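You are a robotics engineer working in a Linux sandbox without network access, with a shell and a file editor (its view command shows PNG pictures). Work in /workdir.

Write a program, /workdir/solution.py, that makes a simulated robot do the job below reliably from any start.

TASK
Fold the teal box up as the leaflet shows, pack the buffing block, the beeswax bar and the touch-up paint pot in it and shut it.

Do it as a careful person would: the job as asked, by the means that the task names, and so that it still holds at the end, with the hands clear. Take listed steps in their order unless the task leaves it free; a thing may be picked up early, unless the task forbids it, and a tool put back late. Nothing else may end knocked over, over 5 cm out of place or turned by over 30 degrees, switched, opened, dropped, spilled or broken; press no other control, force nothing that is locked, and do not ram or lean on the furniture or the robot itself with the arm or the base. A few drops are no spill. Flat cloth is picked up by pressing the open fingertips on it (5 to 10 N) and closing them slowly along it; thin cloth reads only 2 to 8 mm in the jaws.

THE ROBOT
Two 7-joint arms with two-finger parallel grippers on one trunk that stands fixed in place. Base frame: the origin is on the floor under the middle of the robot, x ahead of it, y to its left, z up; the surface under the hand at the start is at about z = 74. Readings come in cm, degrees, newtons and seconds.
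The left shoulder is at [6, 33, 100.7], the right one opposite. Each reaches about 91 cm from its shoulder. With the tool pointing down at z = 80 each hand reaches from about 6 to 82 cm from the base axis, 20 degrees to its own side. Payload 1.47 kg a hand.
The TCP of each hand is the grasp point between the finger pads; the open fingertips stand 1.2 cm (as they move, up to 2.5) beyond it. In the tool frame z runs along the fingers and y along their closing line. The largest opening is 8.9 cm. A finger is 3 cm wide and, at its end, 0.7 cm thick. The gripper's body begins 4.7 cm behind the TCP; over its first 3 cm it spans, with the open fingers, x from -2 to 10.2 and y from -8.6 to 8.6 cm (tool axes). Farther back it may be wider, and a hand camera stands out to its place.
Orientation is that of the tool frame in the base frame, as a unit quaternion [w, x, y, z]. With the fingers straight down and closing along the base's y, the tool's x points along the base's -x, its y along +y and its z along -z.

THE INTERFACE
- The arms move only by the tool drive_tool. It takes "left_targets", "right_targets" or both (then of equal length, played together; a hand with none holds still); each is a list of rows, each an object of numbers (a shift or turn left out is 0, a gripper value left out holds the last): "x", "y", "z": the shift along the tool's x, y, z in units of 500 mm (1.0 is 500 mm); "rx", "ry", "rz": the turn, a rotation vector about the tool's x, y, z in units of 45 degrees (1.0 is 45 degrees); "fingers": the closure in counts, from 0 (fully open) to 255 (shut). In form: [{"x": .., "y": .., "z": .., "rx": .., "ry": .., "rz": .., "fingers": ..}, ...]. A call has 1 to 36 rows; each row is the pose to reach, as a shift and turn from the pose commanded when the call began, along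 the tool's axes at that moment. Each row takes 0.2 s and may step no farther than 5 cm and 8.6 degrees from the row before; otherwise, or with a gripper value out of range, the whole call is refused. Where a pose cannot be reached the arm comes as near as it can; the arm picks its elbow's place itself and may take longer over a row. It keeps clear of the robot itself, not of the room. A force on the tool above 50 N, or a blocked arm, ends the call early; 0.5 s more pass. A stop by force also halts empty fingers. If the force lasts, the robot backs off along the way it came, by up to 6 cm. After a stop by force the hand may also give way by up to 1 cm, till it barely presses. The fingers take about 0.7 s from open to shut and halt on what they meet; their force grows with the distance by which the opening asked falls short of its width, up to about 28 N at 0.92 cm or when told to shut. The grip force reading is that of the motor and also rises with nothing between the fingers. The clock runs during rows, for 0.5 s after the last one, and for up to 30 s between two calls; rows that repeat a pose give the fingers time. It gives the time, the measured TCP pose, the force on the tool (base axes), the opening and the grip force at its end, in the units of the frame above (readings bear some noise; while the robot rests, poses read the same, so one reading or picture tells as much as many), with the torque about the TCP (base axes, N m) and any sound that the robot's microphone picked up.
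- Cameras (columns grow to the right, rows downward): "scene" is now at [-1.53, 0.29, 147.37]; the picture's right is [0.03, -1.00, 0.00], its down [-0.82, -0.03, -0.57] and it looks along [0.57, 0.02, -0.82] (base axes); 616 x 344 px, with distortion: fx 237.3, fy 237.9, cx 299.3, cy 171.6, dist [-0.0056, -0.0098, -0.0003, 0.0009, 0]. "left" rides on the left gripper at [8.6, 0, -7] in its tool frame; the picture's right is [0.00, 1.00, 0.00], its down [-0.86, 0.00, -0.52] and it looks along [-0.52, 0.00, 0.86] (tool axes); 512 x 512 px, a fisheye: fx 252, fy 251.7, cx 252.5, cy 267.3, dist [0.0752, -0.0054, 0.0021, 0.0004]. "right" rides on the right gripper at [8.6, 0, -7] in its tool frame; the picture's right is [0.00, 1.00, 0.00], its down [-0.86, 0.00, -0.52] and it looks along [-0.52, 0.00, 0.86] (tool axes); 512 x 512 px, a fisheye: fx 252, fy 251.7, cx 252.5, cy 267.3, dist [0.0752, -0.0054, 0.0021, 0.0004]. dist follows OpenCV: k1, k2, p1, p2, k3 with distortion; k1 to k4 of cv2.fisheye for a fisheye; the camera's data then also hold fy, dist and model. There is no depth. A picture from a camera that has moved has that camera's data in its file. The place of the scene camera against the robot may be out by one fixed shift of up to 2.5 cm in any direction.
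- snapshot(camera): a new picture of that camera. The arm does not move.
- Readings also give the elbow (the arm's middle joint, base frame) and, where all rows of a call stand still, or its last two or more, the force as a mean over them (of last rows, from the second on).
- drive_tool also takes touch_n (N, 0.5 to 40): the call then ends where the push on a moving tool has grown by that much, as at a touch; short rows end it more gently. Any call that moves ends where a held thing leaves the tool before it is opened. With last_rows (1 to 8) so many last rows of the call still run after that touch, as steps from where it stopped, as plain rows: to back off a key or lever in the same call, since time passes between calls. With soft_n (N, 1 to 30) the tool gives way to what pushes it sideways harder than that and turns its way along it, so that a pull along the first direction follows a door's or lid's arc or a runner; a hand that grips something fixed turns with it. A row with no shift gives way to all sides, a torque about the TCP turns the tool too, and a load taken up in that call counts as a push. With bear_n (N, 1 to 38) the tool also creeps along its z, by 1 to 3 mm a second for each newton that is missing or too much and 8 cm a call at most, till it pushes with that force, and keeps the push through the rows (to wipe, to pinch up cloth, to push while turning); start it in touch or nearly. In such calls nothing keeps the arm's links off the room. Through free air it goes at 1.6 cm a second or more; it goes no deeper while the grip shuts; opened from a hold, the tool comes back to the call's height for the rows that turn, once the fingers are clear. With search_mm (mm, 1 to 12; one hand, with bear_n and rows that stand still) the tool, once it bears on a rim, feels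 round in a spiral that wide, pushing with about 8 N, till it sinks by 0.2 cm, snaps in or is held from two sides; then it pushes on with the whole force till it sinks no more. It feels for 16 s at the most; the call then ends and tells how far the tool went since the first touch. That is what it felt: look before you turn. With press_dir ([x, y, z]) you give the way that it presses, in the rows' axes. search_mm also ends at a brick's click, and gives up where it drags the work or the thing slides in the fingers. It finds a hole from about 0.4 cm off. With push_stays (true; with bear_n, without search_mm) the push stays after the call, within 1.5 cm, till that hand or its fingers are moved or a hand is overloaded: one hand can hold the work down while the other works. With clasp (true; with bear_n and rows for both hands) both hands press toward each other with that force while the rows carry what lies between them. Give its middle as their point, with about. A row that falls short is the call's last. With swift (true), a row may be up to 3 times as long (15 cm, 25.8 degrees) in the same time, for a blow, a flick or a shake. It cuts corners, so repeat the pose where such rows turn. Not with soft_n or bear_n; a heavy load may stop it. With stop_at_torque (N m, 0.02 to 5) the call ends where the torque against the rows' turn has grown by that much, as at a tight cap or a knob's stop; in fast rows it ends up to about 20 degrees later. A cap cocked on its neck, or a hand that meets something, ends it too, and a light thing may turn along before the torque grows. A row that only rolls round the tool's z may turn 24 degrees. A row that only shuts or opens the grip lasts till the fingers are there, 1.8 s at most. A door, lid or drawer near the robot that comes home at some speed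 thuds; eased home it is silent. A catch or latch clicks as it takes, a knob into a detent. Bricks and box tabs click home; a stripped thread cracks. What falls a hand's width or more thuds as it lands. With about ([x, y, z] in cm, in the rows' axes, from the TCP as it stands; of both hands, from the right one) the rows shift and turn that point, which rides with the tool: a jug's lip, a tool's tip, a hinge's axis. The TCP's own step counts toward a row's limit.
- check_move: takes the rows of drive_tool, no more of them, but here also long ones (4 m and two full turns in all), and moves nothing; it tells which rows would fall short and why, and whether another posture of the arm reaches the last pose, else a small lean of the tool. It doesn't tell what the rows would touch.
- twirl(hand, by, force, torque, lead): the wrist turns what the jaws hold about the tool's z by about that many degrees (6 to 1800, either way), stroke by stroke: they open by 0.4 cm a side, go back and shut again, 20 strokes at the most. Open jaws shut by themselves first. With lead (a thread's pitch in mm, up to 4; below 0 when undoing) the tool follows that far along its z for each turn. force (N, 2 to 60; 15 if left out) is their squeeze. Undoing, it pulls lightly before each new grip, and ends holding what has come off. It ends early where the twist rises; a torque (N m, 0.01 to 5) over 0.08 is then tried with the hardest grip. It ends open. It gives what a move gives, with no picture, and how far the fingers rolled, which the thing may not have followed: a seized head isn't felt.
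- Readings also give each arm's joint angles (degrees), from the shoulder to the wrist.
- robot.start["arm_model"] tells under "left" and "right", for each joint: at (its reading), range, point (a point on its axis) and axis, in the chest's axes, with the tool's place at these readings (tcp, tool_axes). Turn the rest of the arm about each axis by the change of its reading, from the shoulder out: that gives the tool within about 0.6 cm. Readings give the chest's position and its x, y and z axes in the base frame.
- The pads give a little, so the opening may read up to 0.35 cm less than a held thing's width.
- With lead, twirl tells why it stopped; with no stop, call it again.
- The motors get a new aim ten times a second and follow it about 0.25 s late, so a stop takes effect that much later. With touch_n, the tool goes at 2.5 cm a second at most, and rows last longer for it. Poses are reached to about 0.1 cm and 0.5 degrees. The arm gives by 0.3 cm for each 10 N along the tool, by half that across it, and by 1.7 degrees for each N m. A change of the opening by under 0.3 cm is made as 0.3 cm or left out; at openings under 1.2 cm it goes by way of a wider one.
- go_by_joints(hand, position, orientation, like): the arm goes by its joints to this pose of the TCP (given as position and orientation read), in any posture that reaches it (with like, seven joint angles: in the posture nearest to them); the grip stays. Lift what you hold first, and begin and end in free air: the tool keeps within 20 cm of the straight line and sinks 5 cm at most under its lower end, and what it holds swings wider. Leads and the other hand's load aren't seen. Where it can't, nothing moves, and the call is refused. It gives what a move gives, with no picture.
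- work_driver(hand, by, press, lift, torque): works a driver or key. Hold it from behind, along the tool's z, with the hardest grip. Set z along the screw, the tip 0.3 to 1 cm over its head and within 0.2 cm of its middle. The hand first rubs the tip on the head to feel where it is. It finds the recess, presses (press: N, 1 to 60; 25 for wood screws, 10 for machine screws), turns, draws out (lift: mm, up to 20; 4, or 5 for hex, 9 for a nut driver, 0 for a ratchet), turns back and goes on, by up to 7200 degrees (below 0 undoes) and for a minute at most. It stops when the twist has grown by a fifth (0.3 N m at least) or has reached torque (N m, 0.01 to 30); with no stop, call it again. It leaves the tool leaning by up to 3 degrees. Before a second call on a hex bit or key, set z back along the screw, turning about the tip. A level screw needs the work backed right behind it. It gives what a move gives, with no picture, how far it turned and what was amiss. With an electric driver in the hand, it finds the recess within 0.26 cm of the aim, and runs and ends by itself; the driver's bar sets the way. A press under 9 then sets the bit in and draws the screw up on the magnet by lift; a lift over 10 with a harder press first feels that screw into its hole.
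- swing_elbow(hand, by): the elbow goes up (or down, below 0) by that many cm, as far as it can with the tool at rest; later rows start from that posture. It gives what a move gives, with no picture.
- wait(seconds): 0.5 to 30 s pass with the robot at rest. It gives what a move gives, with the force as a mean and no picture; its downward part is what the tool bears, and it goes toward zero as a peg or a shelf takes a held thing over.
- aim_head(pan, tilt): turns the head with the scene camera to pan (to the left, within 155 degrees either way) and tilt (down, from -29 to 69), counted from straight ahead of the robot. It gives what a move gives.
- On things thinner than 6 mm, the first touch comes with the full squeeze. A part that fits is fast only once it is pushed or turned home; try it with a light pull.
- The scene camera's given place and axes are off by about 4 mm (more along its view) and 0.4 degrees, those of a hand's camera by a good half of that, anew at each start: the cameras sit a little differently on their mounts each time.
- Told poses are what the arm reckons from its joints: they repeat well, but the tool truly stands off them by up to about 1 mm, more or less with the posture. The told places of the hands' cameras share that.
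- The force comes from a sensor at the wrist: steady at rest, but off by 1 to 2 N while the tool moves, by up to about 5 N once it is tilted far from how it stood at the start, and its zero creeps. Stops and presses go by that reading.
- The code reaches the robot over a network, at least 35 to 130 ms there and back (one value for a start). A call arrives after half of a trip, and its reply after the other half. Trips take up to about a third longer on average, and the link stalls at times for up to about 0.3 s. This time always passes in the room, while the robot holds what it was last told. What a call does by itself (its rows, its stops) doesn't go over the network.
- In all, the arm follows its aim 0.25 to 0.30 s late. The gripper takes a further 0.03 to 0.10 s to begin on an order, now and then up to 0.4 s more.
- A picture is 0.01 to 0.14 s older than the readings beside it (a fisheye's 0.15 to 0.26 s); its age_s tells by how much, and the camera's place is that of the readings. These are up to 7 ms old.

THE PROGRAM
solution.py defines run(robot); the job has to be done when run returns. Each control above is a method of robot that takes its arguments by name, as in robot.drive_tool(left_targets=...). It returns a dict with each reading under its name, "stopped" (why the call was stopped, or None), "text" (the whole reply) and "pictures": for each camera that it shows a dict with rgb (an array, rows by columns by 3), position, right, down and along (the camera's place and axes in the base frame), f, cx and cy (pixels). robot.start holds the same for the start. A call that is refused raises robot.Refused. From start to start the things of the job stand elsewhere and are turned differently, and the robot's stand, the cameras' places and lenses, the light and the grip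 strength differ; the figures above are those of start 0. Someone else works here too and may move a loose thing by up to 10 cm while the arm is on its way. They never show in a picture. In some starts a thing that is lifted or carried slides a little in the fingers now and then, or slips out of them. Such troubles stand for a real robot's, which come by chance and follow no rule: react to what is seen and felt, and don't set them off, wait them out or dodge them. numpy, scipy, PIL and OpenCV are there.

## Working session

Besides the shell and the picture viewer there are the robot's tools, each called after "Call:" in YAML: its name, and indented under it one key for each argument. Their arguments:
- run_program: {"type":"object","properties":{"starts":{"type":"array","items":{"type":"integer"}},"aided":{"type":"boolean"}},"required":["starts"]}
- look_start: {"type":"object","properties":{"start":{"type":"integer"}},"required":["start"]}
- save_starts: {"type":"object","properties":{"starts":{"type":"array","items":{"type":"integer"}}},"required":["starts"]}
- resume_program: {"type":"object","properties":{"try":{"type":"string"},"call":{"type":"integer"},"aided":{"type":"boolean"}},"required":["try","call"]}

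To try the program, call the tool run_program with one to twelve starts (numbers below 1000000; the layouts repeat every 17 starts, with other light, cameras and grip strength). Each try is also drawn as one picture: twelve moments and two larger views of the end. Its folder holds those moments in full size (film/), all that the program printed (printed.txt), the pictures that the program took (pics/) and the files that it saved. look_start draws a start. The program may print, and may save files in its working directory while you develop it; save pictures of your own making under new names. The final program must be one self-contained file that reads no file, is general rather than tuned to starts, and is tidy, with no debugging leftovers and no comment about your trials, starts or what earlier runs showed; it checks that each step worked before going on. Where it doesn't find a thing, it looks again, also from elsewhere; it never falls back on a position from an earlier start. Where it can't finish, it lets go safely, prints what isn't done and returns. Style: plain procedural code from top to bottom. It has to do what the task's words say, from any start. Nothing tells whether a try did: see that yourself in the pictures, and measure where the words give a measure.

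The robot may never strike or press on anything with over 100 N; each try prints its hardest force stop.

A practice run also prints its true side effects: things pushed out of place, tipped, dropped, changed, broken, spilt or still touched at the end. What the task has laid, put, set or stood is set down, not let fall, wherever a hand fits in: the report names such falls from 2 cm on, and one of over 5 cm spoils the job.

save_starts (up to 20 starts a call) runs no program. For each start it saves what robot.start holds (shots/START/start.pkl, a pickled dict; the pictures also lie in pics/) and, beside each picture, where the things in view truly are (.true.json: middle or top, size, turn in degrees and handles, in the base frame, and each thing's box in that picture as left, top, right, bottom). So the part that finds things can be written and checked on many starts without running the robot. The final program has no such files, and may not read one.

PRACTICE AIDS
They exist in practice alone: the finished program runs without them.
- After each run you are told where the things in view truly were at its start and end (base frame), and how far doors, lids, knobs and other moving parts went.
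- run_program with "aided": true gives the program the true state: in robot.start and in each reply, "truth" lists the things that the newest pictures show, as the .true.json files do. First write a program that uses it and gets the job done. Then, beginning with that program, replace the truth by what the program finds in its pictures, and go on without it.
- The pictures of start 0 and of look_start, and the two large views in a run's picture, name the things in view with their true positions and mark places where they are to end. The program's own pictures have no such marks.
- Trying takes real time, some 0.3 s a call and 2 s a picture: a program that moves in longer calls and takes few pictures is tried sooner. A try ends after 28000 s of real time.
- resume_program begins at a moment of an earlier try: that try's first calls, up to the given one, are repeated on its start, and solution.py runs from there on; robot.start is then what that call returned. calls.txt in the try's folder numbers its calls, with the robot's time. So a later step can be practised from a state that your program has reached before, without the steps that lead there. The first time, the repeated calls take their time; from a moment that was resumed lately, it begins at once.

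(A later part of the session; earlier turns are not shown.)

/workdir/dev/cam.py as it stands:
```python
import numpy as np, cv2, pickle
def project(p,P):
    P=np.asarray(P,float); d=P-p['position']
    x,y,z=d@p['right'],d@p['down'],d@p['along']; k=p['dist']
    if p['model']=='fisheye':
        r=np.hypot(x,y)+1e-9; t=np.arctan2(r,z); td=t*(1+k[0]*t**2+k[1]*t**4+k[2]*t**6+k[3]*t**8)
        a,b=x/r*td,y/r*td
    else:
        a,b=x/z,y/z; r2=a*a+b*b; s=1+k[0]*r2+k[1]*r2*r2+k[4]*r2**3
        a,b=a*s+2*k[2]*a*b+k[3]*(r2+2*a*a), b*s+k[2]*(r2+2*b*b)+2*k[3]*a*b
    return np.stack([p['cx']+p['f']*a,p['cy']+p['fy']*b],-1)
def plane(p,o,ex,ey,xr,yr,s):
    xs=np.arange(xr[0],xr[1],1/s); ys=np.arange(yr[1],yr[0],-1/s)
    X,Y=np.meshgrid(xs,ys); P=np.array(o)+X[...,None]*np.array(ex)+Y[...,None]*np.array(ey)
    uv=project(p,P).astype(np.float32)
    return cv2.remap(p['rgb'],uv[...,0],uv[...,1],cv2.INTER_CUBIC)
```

View /workdir/pics/a.png

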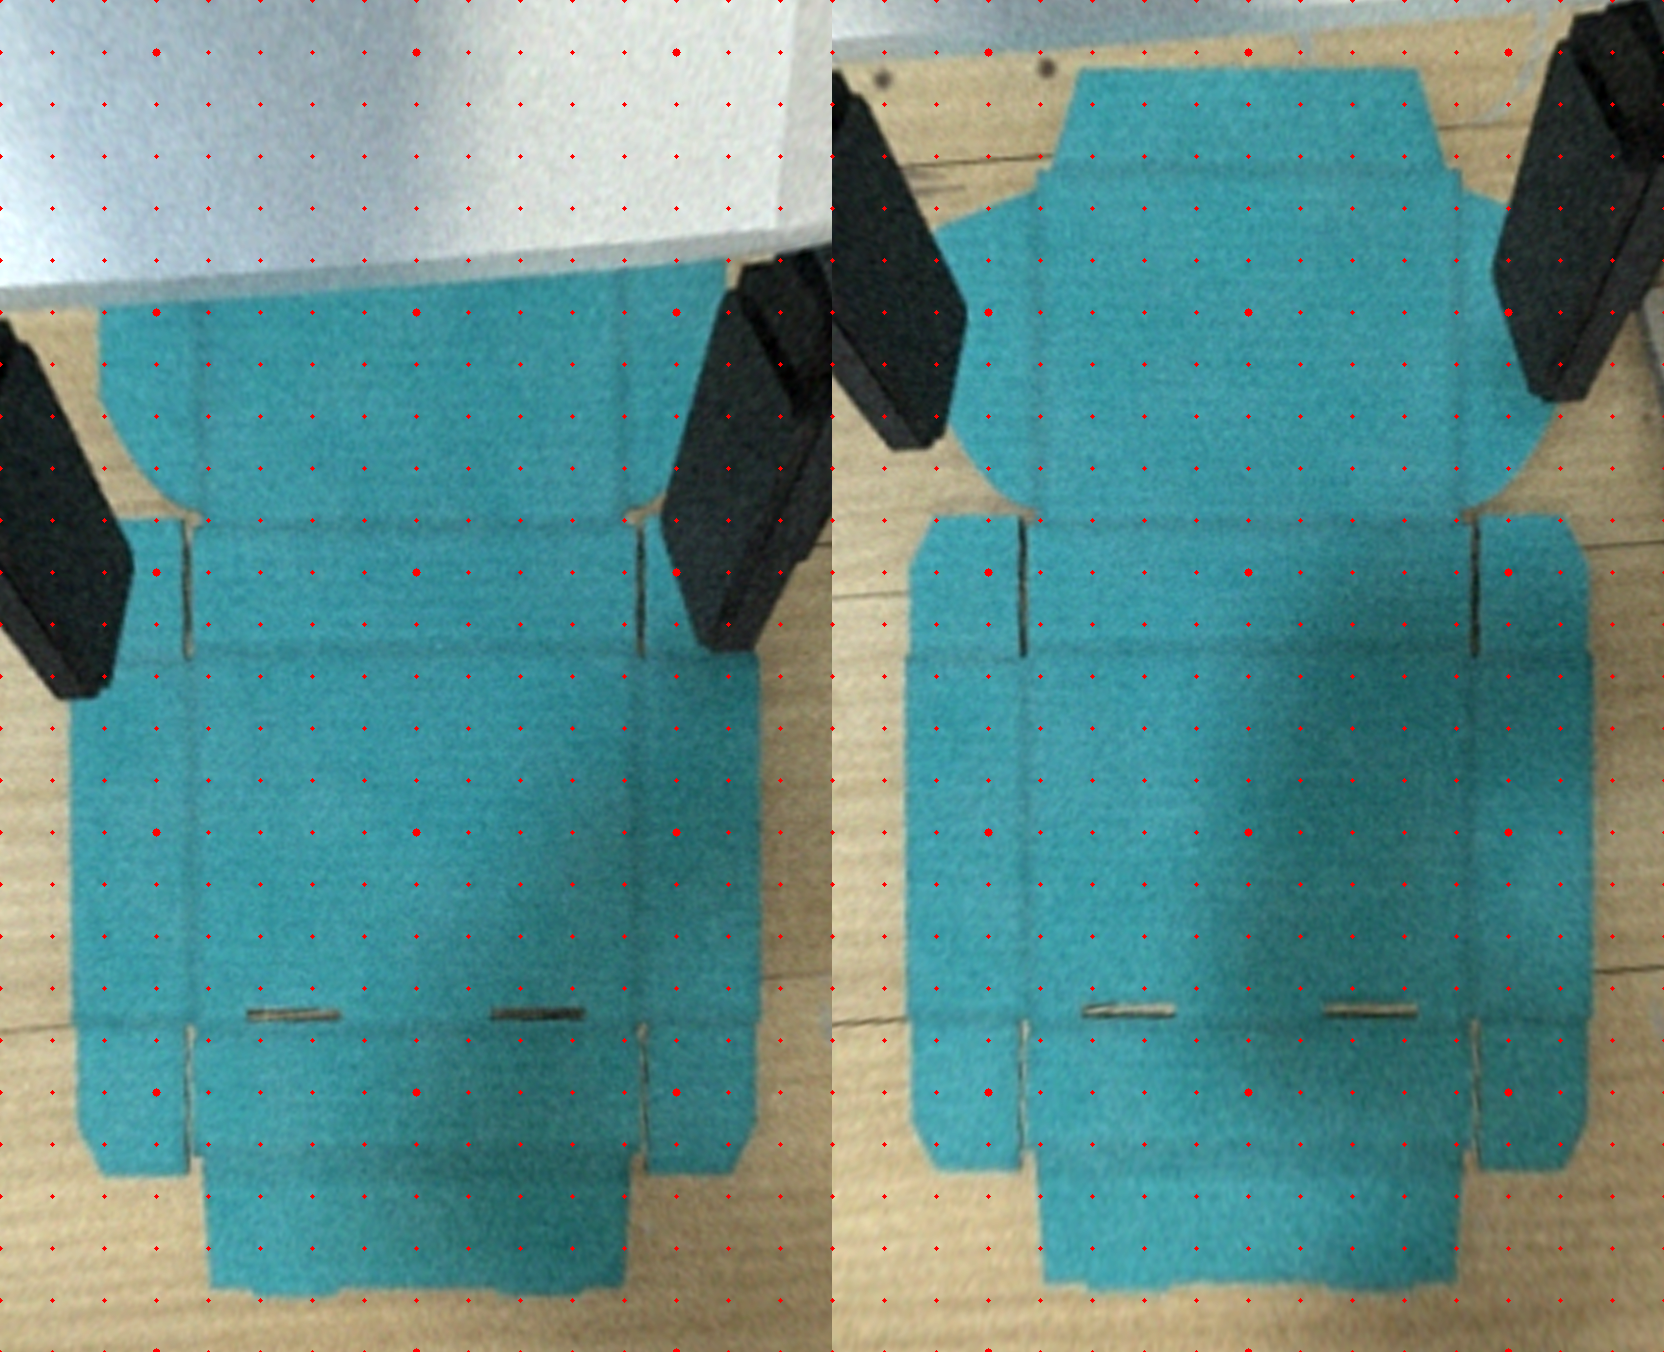

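```bash
cd /workdir
cat > dev/lib1.py <<'EOF'
import numpy as np, json, pickle
from scipy.spatial.transform import Rotation as Rot
from PIL import Image
np.set_printoptions(precision=2,suppress=True,linewidth=200)
S = {}
HANDS=('left','right')
def q2R(q): return Rot.from_quat([q[1],q[2],q[3],q[0]]).as_matrix()
def R2q(R):
    q=Rot.from_matrix(R).as_quat(); return [float(q[3]),float(q[0]),float(q[1]),float(q[2])]
def rot(axis,deg):
    a=np.array(axis,float); return Rot.from_rotvec(a/np.linalg.norm(a)*np.radians(deg)).as_matrix()
def measured(h):
    r=S['r']; return np.array(r[h+'_position'],float), q2R(r[h+'_orientation'])
def frame(z,x):
    z=np.array(z,float); z/=np.linalg.norm(z); x=np.array(x,float); x-=z*(x@z); x/=np.linalg.norm(x)
    return np.column_stack([x,np.cross(z,x),z])
def begin(robot):
    S['robot']=robot; S['r']=robot.start; S['cmd']={h:measured(h) for h in HANDS}; S['truth']={}; S['n']=0
    note(robot.start)
def note(r):
    for t in r.get('truth') or []: S['truth'][t['name'].replace('teal box ','')]=t
def drive(step=4.0,ang=7.5,**kw):
    """left/right: lists of (p,R,f) of equal length"""
    paths={h:kw.pop(h) for h in HANDS if h in kw}
    n=len(next(iter(paths.values())))
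    dense={h:[] for h in paths}; prev={h:S['cmd'][h] for h in paths}
    for i in range(n):
        k=1; seg={}
        for h in paths:
            p,R,f=paths[h][i]; p=np.array(p,float); p0,R0=prev[h]
            rv=Rot.from_matrix(R0.T@R).as_rotvec()
            k=max(k,int(np.ceil(max(np.linalg.norm(p-p0)/step,np.degrees(np.linalg.norm(rv))/ang)-1e-6)))
            seg[h]=(p0,R0,p,rv,f); prev[h]=(p,R)
        for h,(p0,R0,p,rv,f) in seg.items():
            dense[h]+=[(p0+(p-p0)*j/k,R0@Rot.from_rotvec(rv*j/k).as_matrix(),f) for j in range(1,k+1)]
    N=len(next(iter(dense.values())))
    for a in range(0,N,36):
        args={}
        for h in dense:
            p0,R0=S['cmd'][h]; rows=[]
            for p,R,f in dense[h][a:a+36]:
                d=R0.T@(p-p0)/50; b=Rot.from_matrix(R0.T@R).as_rotvec(degrees=True)/45
                row=dict(zip(('x','y','z','rx','ry','rz'),map(float,[*d,*b])))
                if f is not None: row['fingers']=float(f)
                rows.append(row)
            args[h+'_targets']=rows
        r=S['r']=S['robot'].drive_tool(**args,**kw); note(r); S['n']+=1
        for h in dense: S['cmd'][h]=dense[h][a:a+36][-1][:2]
        if r['stopped'] or 'bear_n' in kw or 'soft_n' in kw:
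            for h in (HANDS if r['stopped'] and 'touch_n' not in kw else dense): S['cmd'][h]=measured(h)
        if extra(r): print('   !',S['n'],extra(r))
        if r['stopped']: break
    return r
def extra(r):
    return ' | '.join(l for l in r['text'].split('\n') if not l.startswith(('time','left_','right_','chest','head','left joints','right joints','stops so far')))
def snap(cam,name=None):
    r=S['robot'].snapshot(camera=cam); p=r['pictures'][cam]; note(r); S['n']+=1
    if name:
        Image.fromarray(p['rgb']).save(name+'.png')
        pickle.dump((p,r.get('truth')),open(name+'.pkl','wb'))
    return p
def boxframe():
    t=S['truth']['teal box']; S['o']=np.array([*t['centre'][:2],74.0]); S['B']=rot([0,0,1],t['yaw'])
def W(p): return S['o']+S['B']@np.array(p,float)
def V(v): return S['B']@np.array(v,float)
def tip(p,z,x,f=255,off=(0,0,2.5)):
    R=frame(V(z),V(x)); return (W(p)-R@np.array(off,float),R,f)
SH={'left side':'LS','right side':'RS','left front ear':'LF','right front ear':'RF','left back ear':'LB','right back ear':'RB','front wall':'FW','wall top':'WT','inner wall':'IW','back wall':'BW','lid':'LID','left lid wing':'LW','right lid wing':'RW','lid flap':'FL'}
def show(tag,*hs):
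    T=S['truth']; s=f'{S["n"]:3d} {tag:10s} '+' '.join(f'{v}={T[k]["now"]:.0f}' for k,v in SH.items() if k in T and abs(T[k]['now'])>0.4)
    b=T.get('teal box')
    if b: s+=f' box={b["centre"]},{b["yaw"]:.0f},t{b["tilt"]}'
    for h in hs:
        p,R=measured(h); s+=f' {h[0]}:tip={S["B"].T@(p+2.5*R[:,2]-S["o"])} F={S["B"].T@np.array(S["r"][h+"_wrist_force"])} o={S["r"][h+"_opening"]}'
    print(s)
EOF
cat dev/lib1.py > solution.py; cat >> solution.py <<'EOF'
def run(robot):
    begin(robot); boxframe()
    D=[0,0,-1]
    drive(left=[tip([-5,0,10],[0.3,0,-1],[-1,-0.3,0])], right=[tip([16,0,10],D,[1,-0.01,0])])
    print(S['r']['text'])
    show('above','left','right')
    drive(left=[tip([-5,0,1.5],[0.3,0,-1],[-1,0,0])], right=[tip([15,0,1.5],D,[1,0,0])])
    drive(right=[tip([15,0,-0.5],D,[1,0,0])],touch_n=2,step=0.2); show('table','right')
    drive(right=[tip([15,0,1],D,[1,0,0])])
    drive(right=[tip([11,0,1],D,[1,0,0])])
    drive(right=[tip([11,0,-0.5],D,[1,0,0])],touch_n=2,step=0.2); show('card','right')
    drive(right=[tip([11,0,1],D,[1,0,0]),tip([15,0,1],D,[1,0,0])])
    drive(left=[tip([-5,0,-0.5],[0.3,0,-1],[-1,0,0])],touch_n=10,step=0.2); show('hold','left')
    snap('scene','s0'); snap('right','r0'); snap('left','l0')
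    print(S['r']['text'])
EOF
```

```text
(no output)
```

Call:
run_program:
  starts: [10]
  aided: true

```text
start 10: the program ran to its end; ended at 26 s after 13 calls; force stops 0; side effects: none; picture: runs/004_start10/film.png
truly, at the start (base frame, cm): teal box middle [42.3, 11.4, 74.1], turned -94.0 degrees; buffing block middle [59.4, -12.2, 75.9], turned 97.0 degrees; teal box inside top [42.5, 11.4, 74.3], turned -94.0 degrees; beeswax bar middle [51.5, -13.9, 75.9], turned 108.0 degrees; touch-up paint pot middle [43.7, -15.5, 76.1], turned 102.0 degrees; teal box left back ear middle [52.8, 21.8, 74.1], turned to 0.0 degrees (shut 90.0, open 0.0); teal box left side middle [43.1, 22.4, 74.1], turned to 0.0 degrees (shut 90.0, open 0.0); teal box back wall middle [52.1, 10.7, 74.1], turned to -0.0 degrees (shut 90.0, open 0.0); teal box left lid wing middle [62.4, 20.1, 74.1], turned to 0.0 degrees (shut 90.0, open 0.0); teal box left front ear middle [33.1, 23.1, 74.1], turned to -0.0 degrees (shut 90.0, open 0.0); teal box lid middle [61.4, 10.1, 74.1], turned to 0.0 degrees (shut 90.0, open 0.0); teal box front wall middle [32.5, 12.1, 74.1], turned to -0.0 degrees (shut 90.0, open 0.0); small goods board middle [51.5, -13.9, 74.4], turned 102.0 degrees; teal box wall top middle [29.8, 12.2, 74.1], turned to -0.0 degrees (shut 90.0, open 0.0); teal box right back ear middle [51.3, -0.3, 74.1], turned to 0.0 degrees (shut 90.0, open 0.0); teal box right side middle [41.6, 0.4, 74.1], turned to 0.0 degrees (shut 90.0, open 0.0)
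truly, at the end (base frame, cm): teal box middle [42.3, 11.4, 74.2], turned -94.0 degrees; buffing block middle [59.4, -12.2, 75.9], turned 97.0 degrees; teal box inside top [42.5, 11.4, 74.3], turned -94.0 degrees; beeswax bar middle [51.5, -13.9, 75.9], turned 108.0 degrees; touch-up paint pot middle [43.7, -15.5, 76.1], turned 102.0 degrees; teal box right side middle [41.6, 0.4, 74.1], turned to -0.0 degrees (shut 90.0, open 0.0); teal box right back ear middle [51.4, -0.3, 74.2], turned to 0.0 degrees (shut 90.0, open 0.0); teal box left side middle [43.1, 22.4, 74.1], turned to 0.0 degrees (shut 90.0, open 0.0); teal box right front ear middle [31.6, 1.0, 74.2], turned to 0.0 degrees (shut 90.0, open 0.0); teal box left back ear middle [52.8, 21.8, 74.1], turned to 0.0 degrees (shut 90.0, open 0.0); teal box back wall middle [52.1, 10.7, 74.2], turned to -0.0 degrees (shut 90.0, open 0.0); teal box left front ear middle [33.1, 23.1, 74.1], turned to 0.0 degrees (shut 90.0, open 0.0); teal box front wall middle [32.5, 12.1, 74.2], turned to -0.0 degrees (shut 90.0, open 0.0); small goods board middle [51.5, -13.9, 74.4], turned 102.0 degrees; teal box wall top middle [29.8, 12.2, 74.2], turned to -0.0 degrees (shut 90.0, open 0.0); teal box right lid wing middle [61.1, 0.1, 74.2], turned to -0.0 degrees (shut 90.0, open 0.0)
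truly, parts that move: teal box left back ear turns from 90 (shut) to 0 (open) degrees: 0 at the start, 0 to 0 on the way, 0 at the end; teal box left side turns from 90 (shut) to 0 (open) degrees: 0 at the start, 0 to 0 on the way, 0 at the end; teal box back wall turns from 90 (shut) to 0 (open) degrees: -0 at the start, -0 to -0 on the way, -0 at the end; teal box left lid wing turns from 90 (shut) to 0 (open) degrees: 0 at the start, 0 to 0 on the way, 0 at the end; teal box left front ear turns from 90 (shut) to 0 (open) degrees: -0 at the start, -0 to -0 on the way, 0 at the end; teal box lid turns from 90 (shut) to 0 (open) degrees: 0 at the start, 0 to 0 on the way, 0 at the end; teal box front wall turns from 90 (shut) to 0 (open) degrees: -0 at the start, -0 to -0 on the way, -0 at the end; teal box wall top turns from 90 (shut) to 0 (open) degrees: -0 at the start, -0 to -0 on the way, -0 at the end
ht hand): the arm was blocked (forearm on something outside); the commanded pose is now the measured one
   ! 5 the right forearm leant on something, up to 10 N | hardest press of base, trunk or arm so far: 52 N
   ! 6 hardest press of base, trunk or arm so far: 52 N | stopped in row 6 (right hand): the force on the tool changed by as much as was asked; the commanded pose now lies on the row's line, as far along as the tool got
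  6 card        box=[42.3, 11.4, 74.2],-94,t0 r:tip=[11.01  0.04  0.31] F=[ 0.01 -0.1   0.6 ] o=0.0
   ! 7 right hand out of reach, approached as far as the arm can: row 2 (row 2: joint 7 at its end (1 is at the shoulder); short by 1.9 cm and 0.0 degrees) | the right upper arm leant on something, up to 12 N | hardest press of base, trunk or arm so far: 52 N
   ! 8 the right upper arm leant on something, up to 11 N | hardest press of base, trunk or arm so far: 52 N
   ! 9 left hand out of reach, approached as far as the arm can: row 20 (row 20: joint 2, 7 at its end (1 is at the shoulder); short by 0.4 cm and 2.0 degrees) | the right upper arm leant on something, up to 4 N | hardest press of base, trunk or arm so far: 52 N
   ! 10 left hand out of reach, approached as far as the arm can: row 3 (row 3: joint 2, 7 at its end (1 is at the shoulder); short by 0.4 cm and 2.0 degrees) | hardest press of base, trunk or arm so far: 52 N
 10 hold        box=[42.3, 11.4, 74.2],-94,t0 l:tip=[-6.09  1.48  7.24] F=[ 0.32 -0.28  0.4 ] o=0.0
time: 25.2
left_position: [44.11, 17.9, 83.68]
left_orientation: [0.072, 0.532, 0.84, -0.081]
left_wrist_force: [-0.3, -0.3, 0.4]
left_moment: [0.06, -0.04, 0.02]
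left_opening: 0.0
left_gripper_force: 20.4
left_joint angles: [116.3, -115.7, -72.1, 137.9, -93.0, 108.3, -175.1]
left_elbow: [22.49, 55.09, 89.4]
left hand out of reach, approached as far as the arm can: row 3 (row 3: joint 2, 7 at its end (1 is at the shoulder); short by 0.4 cm and 2.0 degrees)
right_position: [41.45, -1.63, 77.51]
right_orientation: [-0.001, -0.679, 0.734, -0.001]
right_wrist_force: [-0.1, 0.0, -0.1]
right_moment: [0.0, -0.02, 0.0]
right_opening: 0.0
right_gripper_force: 22.1
right_joint angles: [149.4, -88.4, -88.5, 120.8, -87.9, 90.7, -175.4]
right_elbow: [33.89, -43.41, 101.6]
left joints allow a turn about the tool's z of: [0.0, -350.0]
chest position: [-0.01, 0.0, 100.68]
chest axes: [[1.0, 0.0, 0.0], [0.0, 1.0, 0.0], [0.0, 0.0, 1.0]]
head pan, tilt: [0.2, 55.9]
hardest press of base, trunk or arm so far: 52 N
stops so far: 4
```

```bash
cd /workdir; cat $(ls -d runs/*/ | tail -1)printed.txt
```

```text
   ! 1 the right forearm leant on something, up to 29 N | stopped in row 6 (right hand): the arm was blocked; the commanded pose is now the measured one
time: 1.7
left_position: [46.62, 20.04, 94.15]
left_orientation: [0.03, 0.238, 0.97, -0.044]
left_wrist_force: [0.1, 0.4, -0.4]
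left_moment: [0.0, 0.01, 0.0]
left_opening: 0.0
left_gripper_force: 20.7
left_joint angles: [101.0, -44.6, -73.0, 129.3, -42.4, 67.3, -158.0]
left_elbow: [14.6, 51.2, 122.59]
right_position: [41.04, -16.02, 97.18]
right_orientation: [-0.003, -0.265, 0.964, -0.005]
right_wrist_force: [-0.4, 0.5, 0.1]
right_moment: [-0.03, -0.07, 0.0]
right_opening: 0.0
right_gripper_force: 22.3
right_joint angles: [59.7, -17.8, -30.8, 131.5, -10.3, 64.7, -176.0]
right_elbow: [6.01, -38.39, 130.0]
left joints allow a turn about the tool's z of: [30.0, -360.0]
right joints allow a turn about the tool's z of: [360.0, 0.0]
the right forearm leant on something, up to 29 N
chest position: [0.0, 0.03, 100.68]
chest axes: [[1.0, 0.0001, -0.0001], [-0.0001, 1.0, -0.0004], [0.0001, 0.0004, 1.0]]
head pan, tilt: [0.2, 55.9]
stops so far: 1
stopped in row 6 (right hand): the arm was blocked; the commanded pose is now the measured one
  1 above       box=[42.3, 11.4, 74.1],-94,t0 l:tip=[-8.68  3.82 17.66] F=[-0.41  0.07 -0.4 ] o=0.0 r:tip=[27.47  0.65 20.68] F=[-0.47 -0.43  0.1 ] o=0.0
   ! 2 the right forearm leant on something, up to 25 N | stopped in row 1 (right hand): the arm was blocked; the commanded pose is now the measured one
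   ! 3 the right forearm leant on something, up to 52 N | hardest press of base, trunk or arm so far: 52 N | stopped in row 5 (right hand): the arm was blocked (forearm on something outside); the commanded pose is now the measured one
  3 table       box=[42.3, 11.4, 74.1],-94,t0 r:tip=[26.13  0.59 19.73] F=[ 0.22 -0.29  0.  ] o=0.0
   ! 4 the right forearm leant on something, up to 28 N | hardest press of base, trunk or arm so far: 52 N | stopped in row 1 (right hand): the arm was blocked (forearm on something outside); the commanded pose is now the measured one
   ! 5 the right forearm leant on something, up to 10 N | hardest press of base, trunk or arm so far: 52 N
   ! 6 hardest press of base, trunk or arm so far: 52 N | stopped in row 6 (right hand): the force on the tool changed by as much as was asked; the commanded pose now lies on the row's line, as far along as the tool got
  6 card        box=[42.3, 11.4, 74.2],-94,t0 r:tip=[11.01  0.04  0.31] F=[ 0.01 -0.1   0.6 ] o=0.0
   ! 7 right hand out of reach, approached as far as the arm can: row 2 (row 2: joint 7 at its end (1 is at the shoulder); short by 1.9 cm and 0.0 degrees) | the right upper arm leant on something, up to 12 N | hardest press of base, trunk or arm so far: 52 N
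   ! 8 the right upper arm leant on something, up to 11 N | hardest press of base, trunk or arm so far: 52 N
   ! 9 left hand out of reach, approached as far as the arm can: row 20 (row 20: joint 2, 7 at its end (1 is at the shoulder); short by 0.4 cm and 2.0 degrees) | the right upper arm leant on something, up to 4 N | hardest press of base, trunk or arm so far: 52 N
   ! 10 left hand out of reach, approached as far as the arm can: row 3 (row 3: joint 2, 7 at its end (1 is at the shoulder); short by 0.4 cm and 2.0 degrees) | hardest press of base, trunk or arm so far: 52 N
 10 hold        box=[42.3, 11.4, 74.2],-94,t0 l:tip=[-6.09  1.48  7.24] F=[ 0.32 -0.28  0.4 ] o=0.0
time: 25.2
left_position: [44.11, 17.9, 83.68]
left_orientation: [0.072, 0.532, 0.84, -0.081]
left_wrist_force: [-0.3, -0.3, 0.4]
left_moment: [0.06, -0.04, 0.02]
left_opening: 0.0
left_gripper_force: 20.4
left_joint angles: [116.3, -115.7, -72.1, 137.9, -93.0, 108.3, -175.1]
left_elbow: [22.49, 55.09, 89.4]
left hand out of reach, approached as far as the arm can: row 3 (row 3: joint 2, 7 at its end (1 is at the shoulder); short by 0.4 cm and 2.0 degrees)
right_position: [41.45, -1.63, 77.51]
right_orientation: [-0.001, -0.679, 0.734, -0.001]
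right_wrist_force: [-0.1, 0.0, -0.1]
right_moment: [0.0, -0.02, 0.0]
right_opening: 0.0
right_gripper_force: 22.1
right_joint angles: [149.4, -88.4, -88.5, 120.8, -87.9, 90.7, -175.4]
right_elbow: [33.89, -43.41, 101.6]
left joints allow a turn about the tool's z of: [0.0, -350.0]
chest position: [-0.01, 0.0, 100.68]
chest axes: [[1.0, 0.0, 0.0], [0.0, 1.0, 0.0], [0.0, 0.0, 1.0]]
head pan, tilt: [0.2, 55.9]
hardest press of base, trunk or arm so far: 52 N
stops so far: 4
```

```bash
cd /workdir; python3 - <<'EOF'
import sys; sys.path.insert(0,'dev')
from cam import *
from PIL import Image
ims=[]
s=3
for i in range(17):
    d=pickle.load(open(f'shots/{i}/start.pkl','rb'))
    print(i,d['left_position'],d['left_joint angles'],'|',d['right_position'],d['right_joint angles'],d['right_elbow'],d['head pan, tilt'])
    p=d['pictures']['scene']
    im=plane(p,[0,0,74],[0,-1,0],[1,0,0],(-70,60),(0,110),s)
    im=np.clip(im*1.5,0,255).astype(np.uint8)
    for x in range(-70,61,10):
        for y in range(0,111,10):
            cv2.circle(im,(int((x+70)*s),int((110-y)*s)),1 if (x%50 or y%50) else 3,(255,0,0),-1)
    cv2.putText(im,str(i),(5,20),0,0.7,(255,255,0),2)
    ims.append(im)
ims+= [ims[0]*0]*3
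Image.fromarray(np.vstack([np.hstack(ims[k*5:k*5+5]) for k in range(4)])).save('pics/a.png')
EOF
```

```text
0 [42.57, 18.15, 103.91] [39.2, -16.9, -14.9, 121.7, -4.4, 74.8, -153.9] | [40.41, -22.5, 105.98] [20.1, -23.2, -2.6, 124.4, -1.0, 78.9, -162.0] [-0.19, -35.5, 129.7] [1.9, 55.3]
1 [43.62, 15.28, 105.75] [58.2, -14.2, -29.0, 114.9, -7.0, 77.7, -148.6] | [48.01, -23.45, 100.43] [50.8, -10.9, -35.4, 120.2, -6.7, 68.8, -161.7] [7.5, -35.91, 130.32] [-6.8, 54.6]
2 [42.81, 17.61, 107.25] [64.7, -19.7, -35.1, 115.4, -11.2, 81.1, -146.9] | [45.84, -27.33, 98.79] [46.8, -16.9, -35.2, 127.5, -10.5, 66.8, -163.1] [5.2, -38.29, 130.01] [2.7, 53.3]
3 [36.11, 15.17, 108.41] [61.6, -27.8, -23.6, 121.5, -10.8, 84.3, -138.4] | [44.49, -12.77, 100.07] [41.9, -8.0, -13.4, 119.9, -2.0, 67.9, -150.6] [7.49, -33.31, 130.39] [2.9, 50.9]
4 [43.5, 15.67, 100.99] [39.6, -12.5, -13.6, 122.7, -3.1, 69.6, -152.5] | [33.64, -20.09, 98.07] [21.2, -33.7, 3.2, 144.9, 1.9, 68.7, -156.8] [-5.2, -37.01, 128.0] [0.8, 56.1]
5 [44.29, 13.4, 102.36] [44.0, -9.6, -15.7, 117.5, -2.7, 71.8, -150.6] | [48.61, -31.21, 103.02] [-89.7, -47.7, 66.0, 114.1, 42.9, 90.1, 147.1] [10.7, -12.71, 122.01] [-2.6, 53.0]
6 [38.06, 9.05, 106.63] [42.7, -15.5, -5.3, 116.6, -1.2, 78.7, -142.0] | [50.66, -30.96, 101.54] [-92.6, -45.2, 71.5, 112.4, 42.4, 86.5, 148.8] [11.9, -13.62, 122.51] [-0.5, 59.4]
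7 [38.98, 3.63, 107.96] [38.7, -7.2, 2.8, 106.4, 0.4, 80.8, -138.6] | [66.52, -33.03, 96.63] [-34.5, 35.6, 49.1, 79.9, -26.9, 76.5, -164.5] [24.59, -41.02, 122.5] [-7.8, 59.5]
8 [43.86, 14.73, 105.95] [40.4, -11.8, -13.1, 113.9, -2.8, 77.6, -151.8] | [38.77, -25.24, 107.3] [43.5, -30.5, -22.6, 125.3, -11.4, 83.4, -155.0] [-0.39, -41.81, 128.41] [-3.7, 59.0]
9 [40.85, 21.68, 105.4] [78.6, -35.2, -45.6, 123.0, -24.6, 83.8, -138.5] | [41.77, -19.92, 106.77] [35.3, -19.6, -12.7, 119.6, -4.3, 79.6, -155.9] [2.61, -36.81, 130.0] [-2.2, 59.3]
10 [48.87, 21.53, 98.64] [103.1, -33.5, -74.2, 118.0, -33.3, 75.0, -138.5] | [40.61, -22.16, 103.24] [27.7, -22.9, -8.8, 128.4, -3.4, 74.3, -159.4] [0.49, -36.8, 129.68] [0.2, 55.9]
11 [44.99, 10.81, 105.01] [27.4, -6.0, 2.2, 109.8, 0.2, 76.1, -150.5] | [41.41, -20.68, 102.7] [63.7, -26.1, -37.0, 126.6, -15.9, 75.3, -146.3] [4.8, -42.6, 128.91] [-8.3, 55.8]
12 [41.36, 20.75, 104.3] [31.4, -20.9, -10.4, 124.9, -3.8, 75.6, -157.5] | [43.19, -16.7, 100.29] [53.4, -15.2, -26.9, 125.0, -7.3, 68.8, -150.0] [6.01, -37.0, 130.21] [-8.1, 57.1]
13 [37.19, 12.24, 106.88] [47.6, -20.6, -11.4, 120.3, -4.1, 80.1, -142.4] | [42.82, -17.5, 105.95] [83.7, -26.4, -49.1, 117.0, -20.0, 81.5, -139.1] [8.9, -43.3, 128.51] [-5.7, 58.6]
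14 [41.84, 19.79, 101.65] [74.9, -28.2, -45.5, 126.7, -20.4, 74.8, -141.5] | [41.16, -21.17, 106.11] [32.5, -21.6, -11.5, 122.4, -4.3, 78.8, -157.4] [1.5, -37.09, 129.82] [5.7, 52.9]
15 [45.48, 8.51, 105.19] [28.3, -2.9, 3.4, 106.3, 0.2, 76.6, -148.3] | [40.21, -22.92, 104.29] [19.9, -24.0, -2.9, 127.8, -1.1, 76.1, -162.5] [-0.6, -35.7, 129.59] [-12.3, 60.9]
16 [43.24, 16.43, 103.57] [39.7, -14.2, -14.0, 120.0, -3.5, 73.9, -152.9] | [40.6, -22.17, 107.12] [29.0, -22.9, -9.3, 122.0, -3.7, 80.7, -159.1] [0.6, -37.0, 129.69] [0.8, 51.2]
```

View /workdir/pics/a.png

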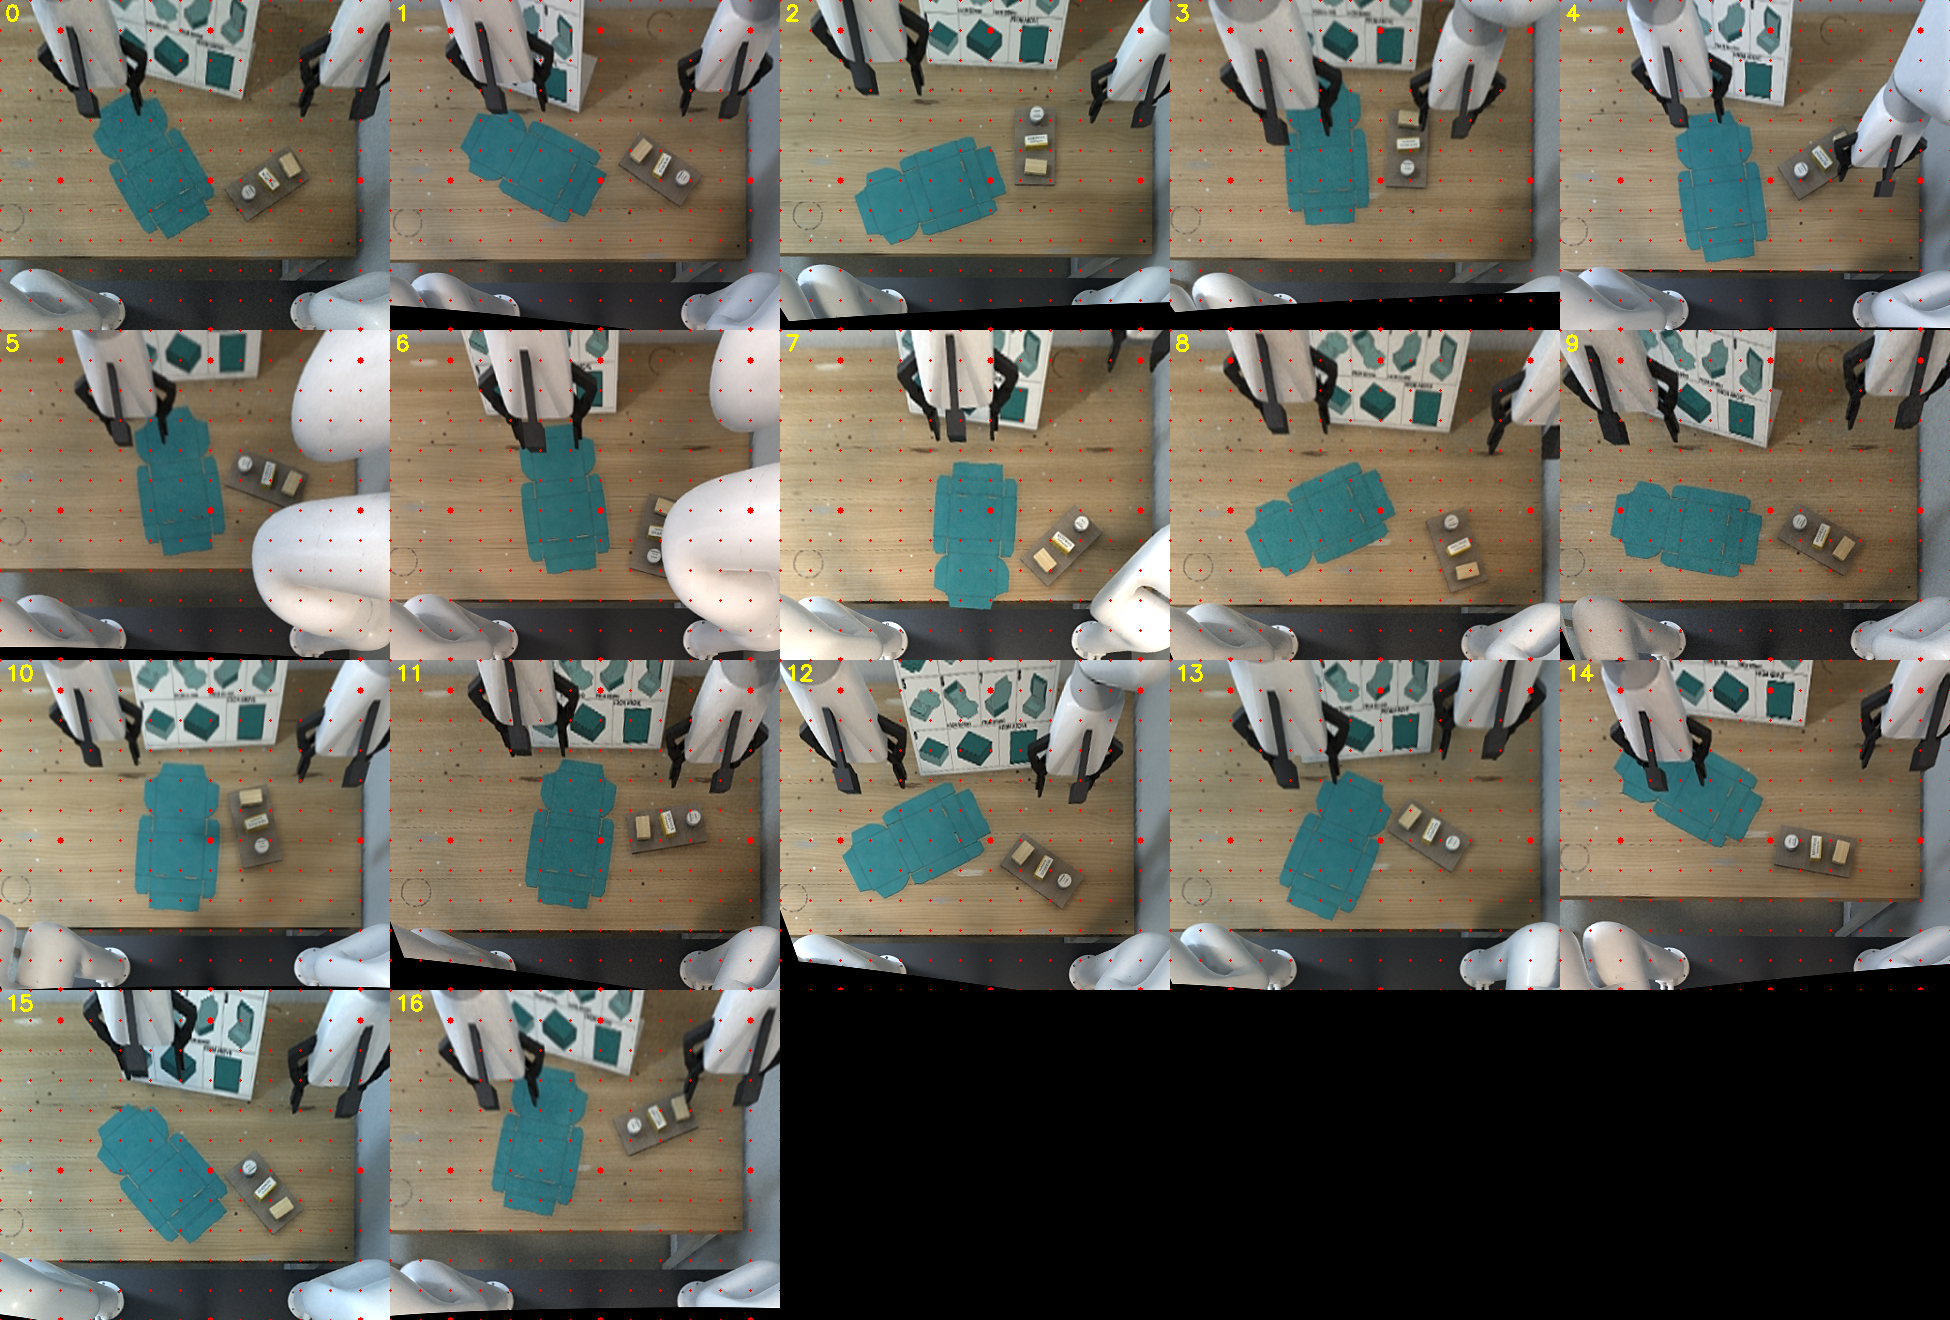

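```bash
cd /workdir
python3 - <<'EOF'
import pickle,numpy as np
from scipy.spatial.transform import Rotation as Rot
np.set_printoptions(precision=2,suppress=True,linewidth=200)
for i in (0,5):
  d=pickle.load(open(f'shots/{i}/start.pkl','rb'))
  for h in ('left','right'):
    m=d['arm_model'][h]
    P=np.array(m['point']+[m['tcp']]); A=np.array(m['axis']); T=np.array(m['tool_axes']).T
    E=np.array(d[h+'_elbow'])-d['chest position']
    for j in range(7):
        R=Rot.from_rotvec(A[j]/np.linalg.norm(A[j])*np.radians(-m['at'][j])).as_matrix()
        P[j+1:]=(P[j+1:]-P[j])@R.T+P[j]; A[j+1:]=A[j+1:]@R.T; T=R@T
    print(h,P.tolist().__len__(),'\n',np.hstack([P[:7],A]),P[7],'\n',T)
EOF
```

```text
left 8 
 [[ 6.   33.    0.    0.    0.   -1.  ]
 [ 6.   33.    0.    0.    1.    0.  ]
 [ 6.   33.   29.29  0.    0.   -1.  ]
 [11.25 32.99 29.3   0.    1.   -0.  ]
 [ 3.5  33.   63.55 -0.   -0.   -1.  ]
 [ 3.5  33.   63.55  0.    1.   -0.  ]
 [-4.1  33.01 73.25  0.   -0.   -1.  ]] [-4.1  33.02 88.23] 
 [[-1.  0. -0.]
 [-0. -1.  0.]
 [-0.  0.  1.]]
right 8 
 [[  6.   -33.     0.     0.     0.     1.  ]
 [  6.   -33.     0.     0.     1.     0.  ]
 [  6.   -33.    29.3   -0.     0.     1.  ]
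 [ 11.24 -33.    29.3    0.     1.    -0.  ]
 [  3.49 -33.    63.55  -0.     0.     1.  ]
 [  3.49 -33.    63.55   0.     1.    -0.  ]
 [ -4.11 -33.    73.24  -0.     0.     1.  ]] [ -4.12 -33.    88.22] 
 [[-1. -0. -0.]
 [ 0. -1.  0.]
 [-0.  0.  1.]]
left 8 
 [[ 6.   33.    0.    0.    0.   -1.  ]
 [ 6.   33.    0.    0.    1.    0.  ]
 [ 6.   33.   29.3   0.   -0.   -1.  ]
 [11.25 33.   29.3  -0.    1.   -0.  ]
 [ 3.49 32.99 63.55  0.   -0.   -1.  ]
 [ 3.49 32.99 63.55 -0.    1.   -0.  ]
 [-4.11 33.   73.25 -0.   -0.   -1.  ]] [-4.1  33.   88.23] 
 [[-1.  0.  0.]
 [-0. -1.  0.]
 [ 0.  0.  1.]]
right 8 
 [[  6.   -33.     0.     0.     0.     1.  ]
 [  6.   -33.     0.     0.     1.     0.  ]
 [  6.   -33.    29.3   -0.     0.     1.  ]
 [ 11.25 -33.    29.3   -0.     1.    -0.  ]
 [  3.49 -33.    63.55  -0.     0.     1.  ]
 [  3.49 -33.    63.55   0.     1.    -0.  ]
 [ -4.11 -33.    73.25  -0.     0.     1.  ]] [ -4.11 -33.    88.23] 
 [[-1. -0. -0.]
 [ 0. -1.  0.]
 [-0.  0.  1.]]
```

```bash
cd /workdir; cat > dev/kin.py <<'EOF'
import numpy as np
from scipy.spatial.transform import Rotation as Rot
LO=np.array([-175,-116,-175,-3,-175,-95,-175.]); HI=np.array([175,118,175,181,175,178,175.])
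def chain(h):
    s=1 if h=='right' else -1
    P=np.array([[6,0,0],[6,0,0],[6,0,29.3],[11.25,0,29.3],[3.5,0,63.55],[3.5,0,63.55],[-4.1,0,73.25],[-4.1,0,88.23]])+[0,-33*s,100.7]
    A=np.array([[0,0,s],[0,1,0]]*3+[[0,0,s]],float)
    return P,A
def rod(a,t):
    K=np.array([[0,-a[2],a[1]],[a[2],0,-a[0]],[-a[1],a[0],0]]); return np.eye(3)+np.sin(t)*K+(1-np.cos(t))*K@K
CH={h:chain(h) for h in ('left','right')}
def fk(h,q):
    P0,A0=CH[h]; R=np.eye(3); P=[P0[0]]; A=[]
    for j in range(7):
        A.append(R@A0[j]); R=R@rod(A0[j],np.radians(q[j])); P.append(P[-1]+R@(P0[j+1]-P0[j]))
    return np.array(P),np.array(A),R@np.diag([-1,-1,1.])
def ik(h,p,R,q,it=60,pull=None):
    q=np.array(q,float)
    for i in range(it):
        P,A,T=fk(h,q)
        e=np.r_[(p-P[7])/30,Rot.from_matrix(R@T.T).as_rotvec()]
        J=np.vstack([np.cross(A,P[7]-P[:7]).T/30,A.T])
        Ji=J.T@np.linalg.inv(J@J.T+1e-4*np.eye(6))
        d=np.degrees(Ji@e)
        if pull is not None and i<it-8: d+=(np.eye(7)-Ji@J)@pull(q)
        elif np.linalg.norm(e)<1e-4: break
        q=np.clip(q+d*min(1,20/np.abs(d).max()),LO,HI)
    return q,np.linalg.norm(e)
def sols(h,p,R,n=40,seed=0):
    rng=np.random.default_rng(seed); out=[]
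    for k in range(n):
        q0=np.array([rng.uniform(-60,120),rng.uniform(-30,60),rng.uniform(-90,90),rng.uniform(60,140),rng.uniform(-90,90),rng.uniform(20,110),rng.uniform(-150,150)])
        q,e=ik(h,p,R,q0)
        if e<1e-3: out.append(q)
    return out
EOF
python3 - <<'EOF'
import sys; sys.path.insert(0,'dev')
from kin import *
from lib1 import frame
np.set_printoptions(precision=0,suppress=True,linewidth=200)
P,A,T=fk('right',[149.4, -88.4, -88.5, 120.8, -87.9, 90.7, -175.4]); print(P,T)
for h,p,x in [('right',[45,0,78],[1,0,0]),('right',[45,25,78],[1,0,0]),('left',[45,15,78],[1,0,0]),('left',[45,30,78],[1,0,0])]:
    print(h,p,x)
    for q in sorted(sols(h,np.array(p,float),frame([0,0,-1],x),14),key=lambda q:q[0]): print('  ',q,fk(h,q)[0][3])
EOF
```

```text
[[  6. -33. 101.]
 [  6. -33. 101.]
 [ 31. -48. 102.]
 [ 34. -43. 102.]
 [ 41.  -9. 102.]
 [ 41.  -9. 102.]
 [ 41.  -2.  92.]
 [ 41.  -2.  78.]] [[-0. -1.  0.]
 [-1.  0. -0.]
 [ 0. -0. -1.]]
right [45, 0, 78] [1, 0, 0]
   [-92. -36. 129. 117.  40.  46.  13.] [ 11. -13. 122.]
   [-16.  46.  63. 115. -53.  53.  75.] [ 29. -35. 119.]
   [-11.  40.  55. 116. -45.  48.  70.] [ 27. -33. 121.]
   [ 11.  28.  31. 118. -22.  39.  55.] [ 23. -27. 125.]
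   [ 17.  26.  24. 119. -16.  38.  52.] [ 22. -26. 125.]
   [ 38.  24.   3. 119.  -2.  37.  42.] [ 19. -23. 125.]
   [ 53.  25. -13. 119.   9.  37.  34.] [ 17. -20. 125.]
   [  56.   54.  -31.   75. -151.  -59. -159.] [ 23. -13. 114.]
   [ 66.  27. -26. 119.  19.  39.  27.] [ 15. -18. 125.]
   [ 69.  27. -30. 118.  21.  39.  26.] [ 15. -18. 125.]
   [ 91.  39. -55. 116.  44.  48.  10.] [ 10. -12. 121.]
   [ 170.  -39. -126.  116.  -43.   47.   69.] [ 27. -32. 122.]
right [45, 25, 78] [1, 0, 0]
   [-103.  -70.  132.   53.   47.   73.   39.] [ 16.  -6. 108.]
   [ 32.  73.  57.  52. -56.  76.  75.] [ 28. -14. 106.]
   [ 33.  72.  53.  52. -52.  75.  74.] [ 28. -14. 107.]
   [ 42.  64.  29.  54. -28.  68.  67.] [ 25. -12. 109.]
   [ 44.  63.  24.  55. -23.  67.  65.] [ 25. -12. 110.]
   [ 49.  61.  14.  55. -13.  65.  61.] [ 23. -11. 110.]
   [60. 61. -7. 55.  7. 64. 53.] [ 21.  -9. 111.]
   [ 65.  62. -18.  55.  17.  66.  49.] [ 19.  -8. 110.]
   [ 68.  63. -24.  55.  23.  66.  47.] [ 19.  -8. 110.]
   [ 70.  64. -29.  54.  28.  68.  45.] [ 18.  -7. 109.]
   [ 78.  70. -49.  53.  47.  73.  39.] [ 16.  -6. 107.]
left [45, 15, 78] [1, 0, 0]
   [-43.  31.  66. 134. -46.  42.  57.] [ 22.  41. 125.]
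   [-32.  22.  55. 136. -32.  36.  48.] [ 20.  37. 127.]
   [-22.  18.  46. 136. -24.  33.  42.] [ 19.  34. 127.]
   [-13.  15.  36. 137. -17.  32.  37.] [ 18.  33. 128.]
   [ 12.  12.  12. 137.  -5.  31.  29.] [ 17.  30. 128.]
   [  29.   35.   -6.  101. -175.  -44. -160.] [ 25.  23. 122.]
   [ 34.  12.  -9. 137.   4.  31.  22.] [ 16.  27. 128.]
   [ 46.  13. -21. 137.   9.  31.  18.] [ 15.  26. 128.]
   [ 57.  14. -32. 137.  14.  31.  14.] [ 15.  25. 128.]
   [ 68.  17. -42. 137.  21.  33.  10.] [ 14.  23. 128.]
   [ 87.  25. -60. 135.  38.  38.  -2.] [ 11.  18. 126.]
   [ 129. -115.  -77.  131. -102.  115.   74.] [27. 51. 89.]
left [45, 30, 78] [1, 0, 0]
   [-63.  17.  65. 144. -29.  32.  26.] [ 15.  40. 128.]
   [-44.  10.  46. 145. -15.  29.  15.] [ 15.  36. 129.]
   [-36.   8.  39. 145. -11.  29.  13.] [ 15.  35. 129.]
   [-21.   7.  25. 145.  -6.  28.   9.] [ 15.  34. 129.]
   [ 15.   7. -10. 145.   3.  28.   3.] [ 14.  32. 129.]
   [ 31.   7. -26. 145.   7.  28.  -1.] [ 14.  31. 129.]
   [ 42.   8. -37. 145.  10.  29.  -3.] [ 14.  30. 129.]
   [ 43.   8. -37. 145.  10.  29.  -3.] [ 14.  30. 129.]
   [ 73.  17. -65. 144.  30.  32. -17.] [ 14.  24. 128.]
   [ 103. -116.  -79.  138. -100.  116.   56.] [17. 58. 89.]
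   [ 142.   -9. -139.  145.  -12.   29.   13.] [ 15.  35. 129.]
```

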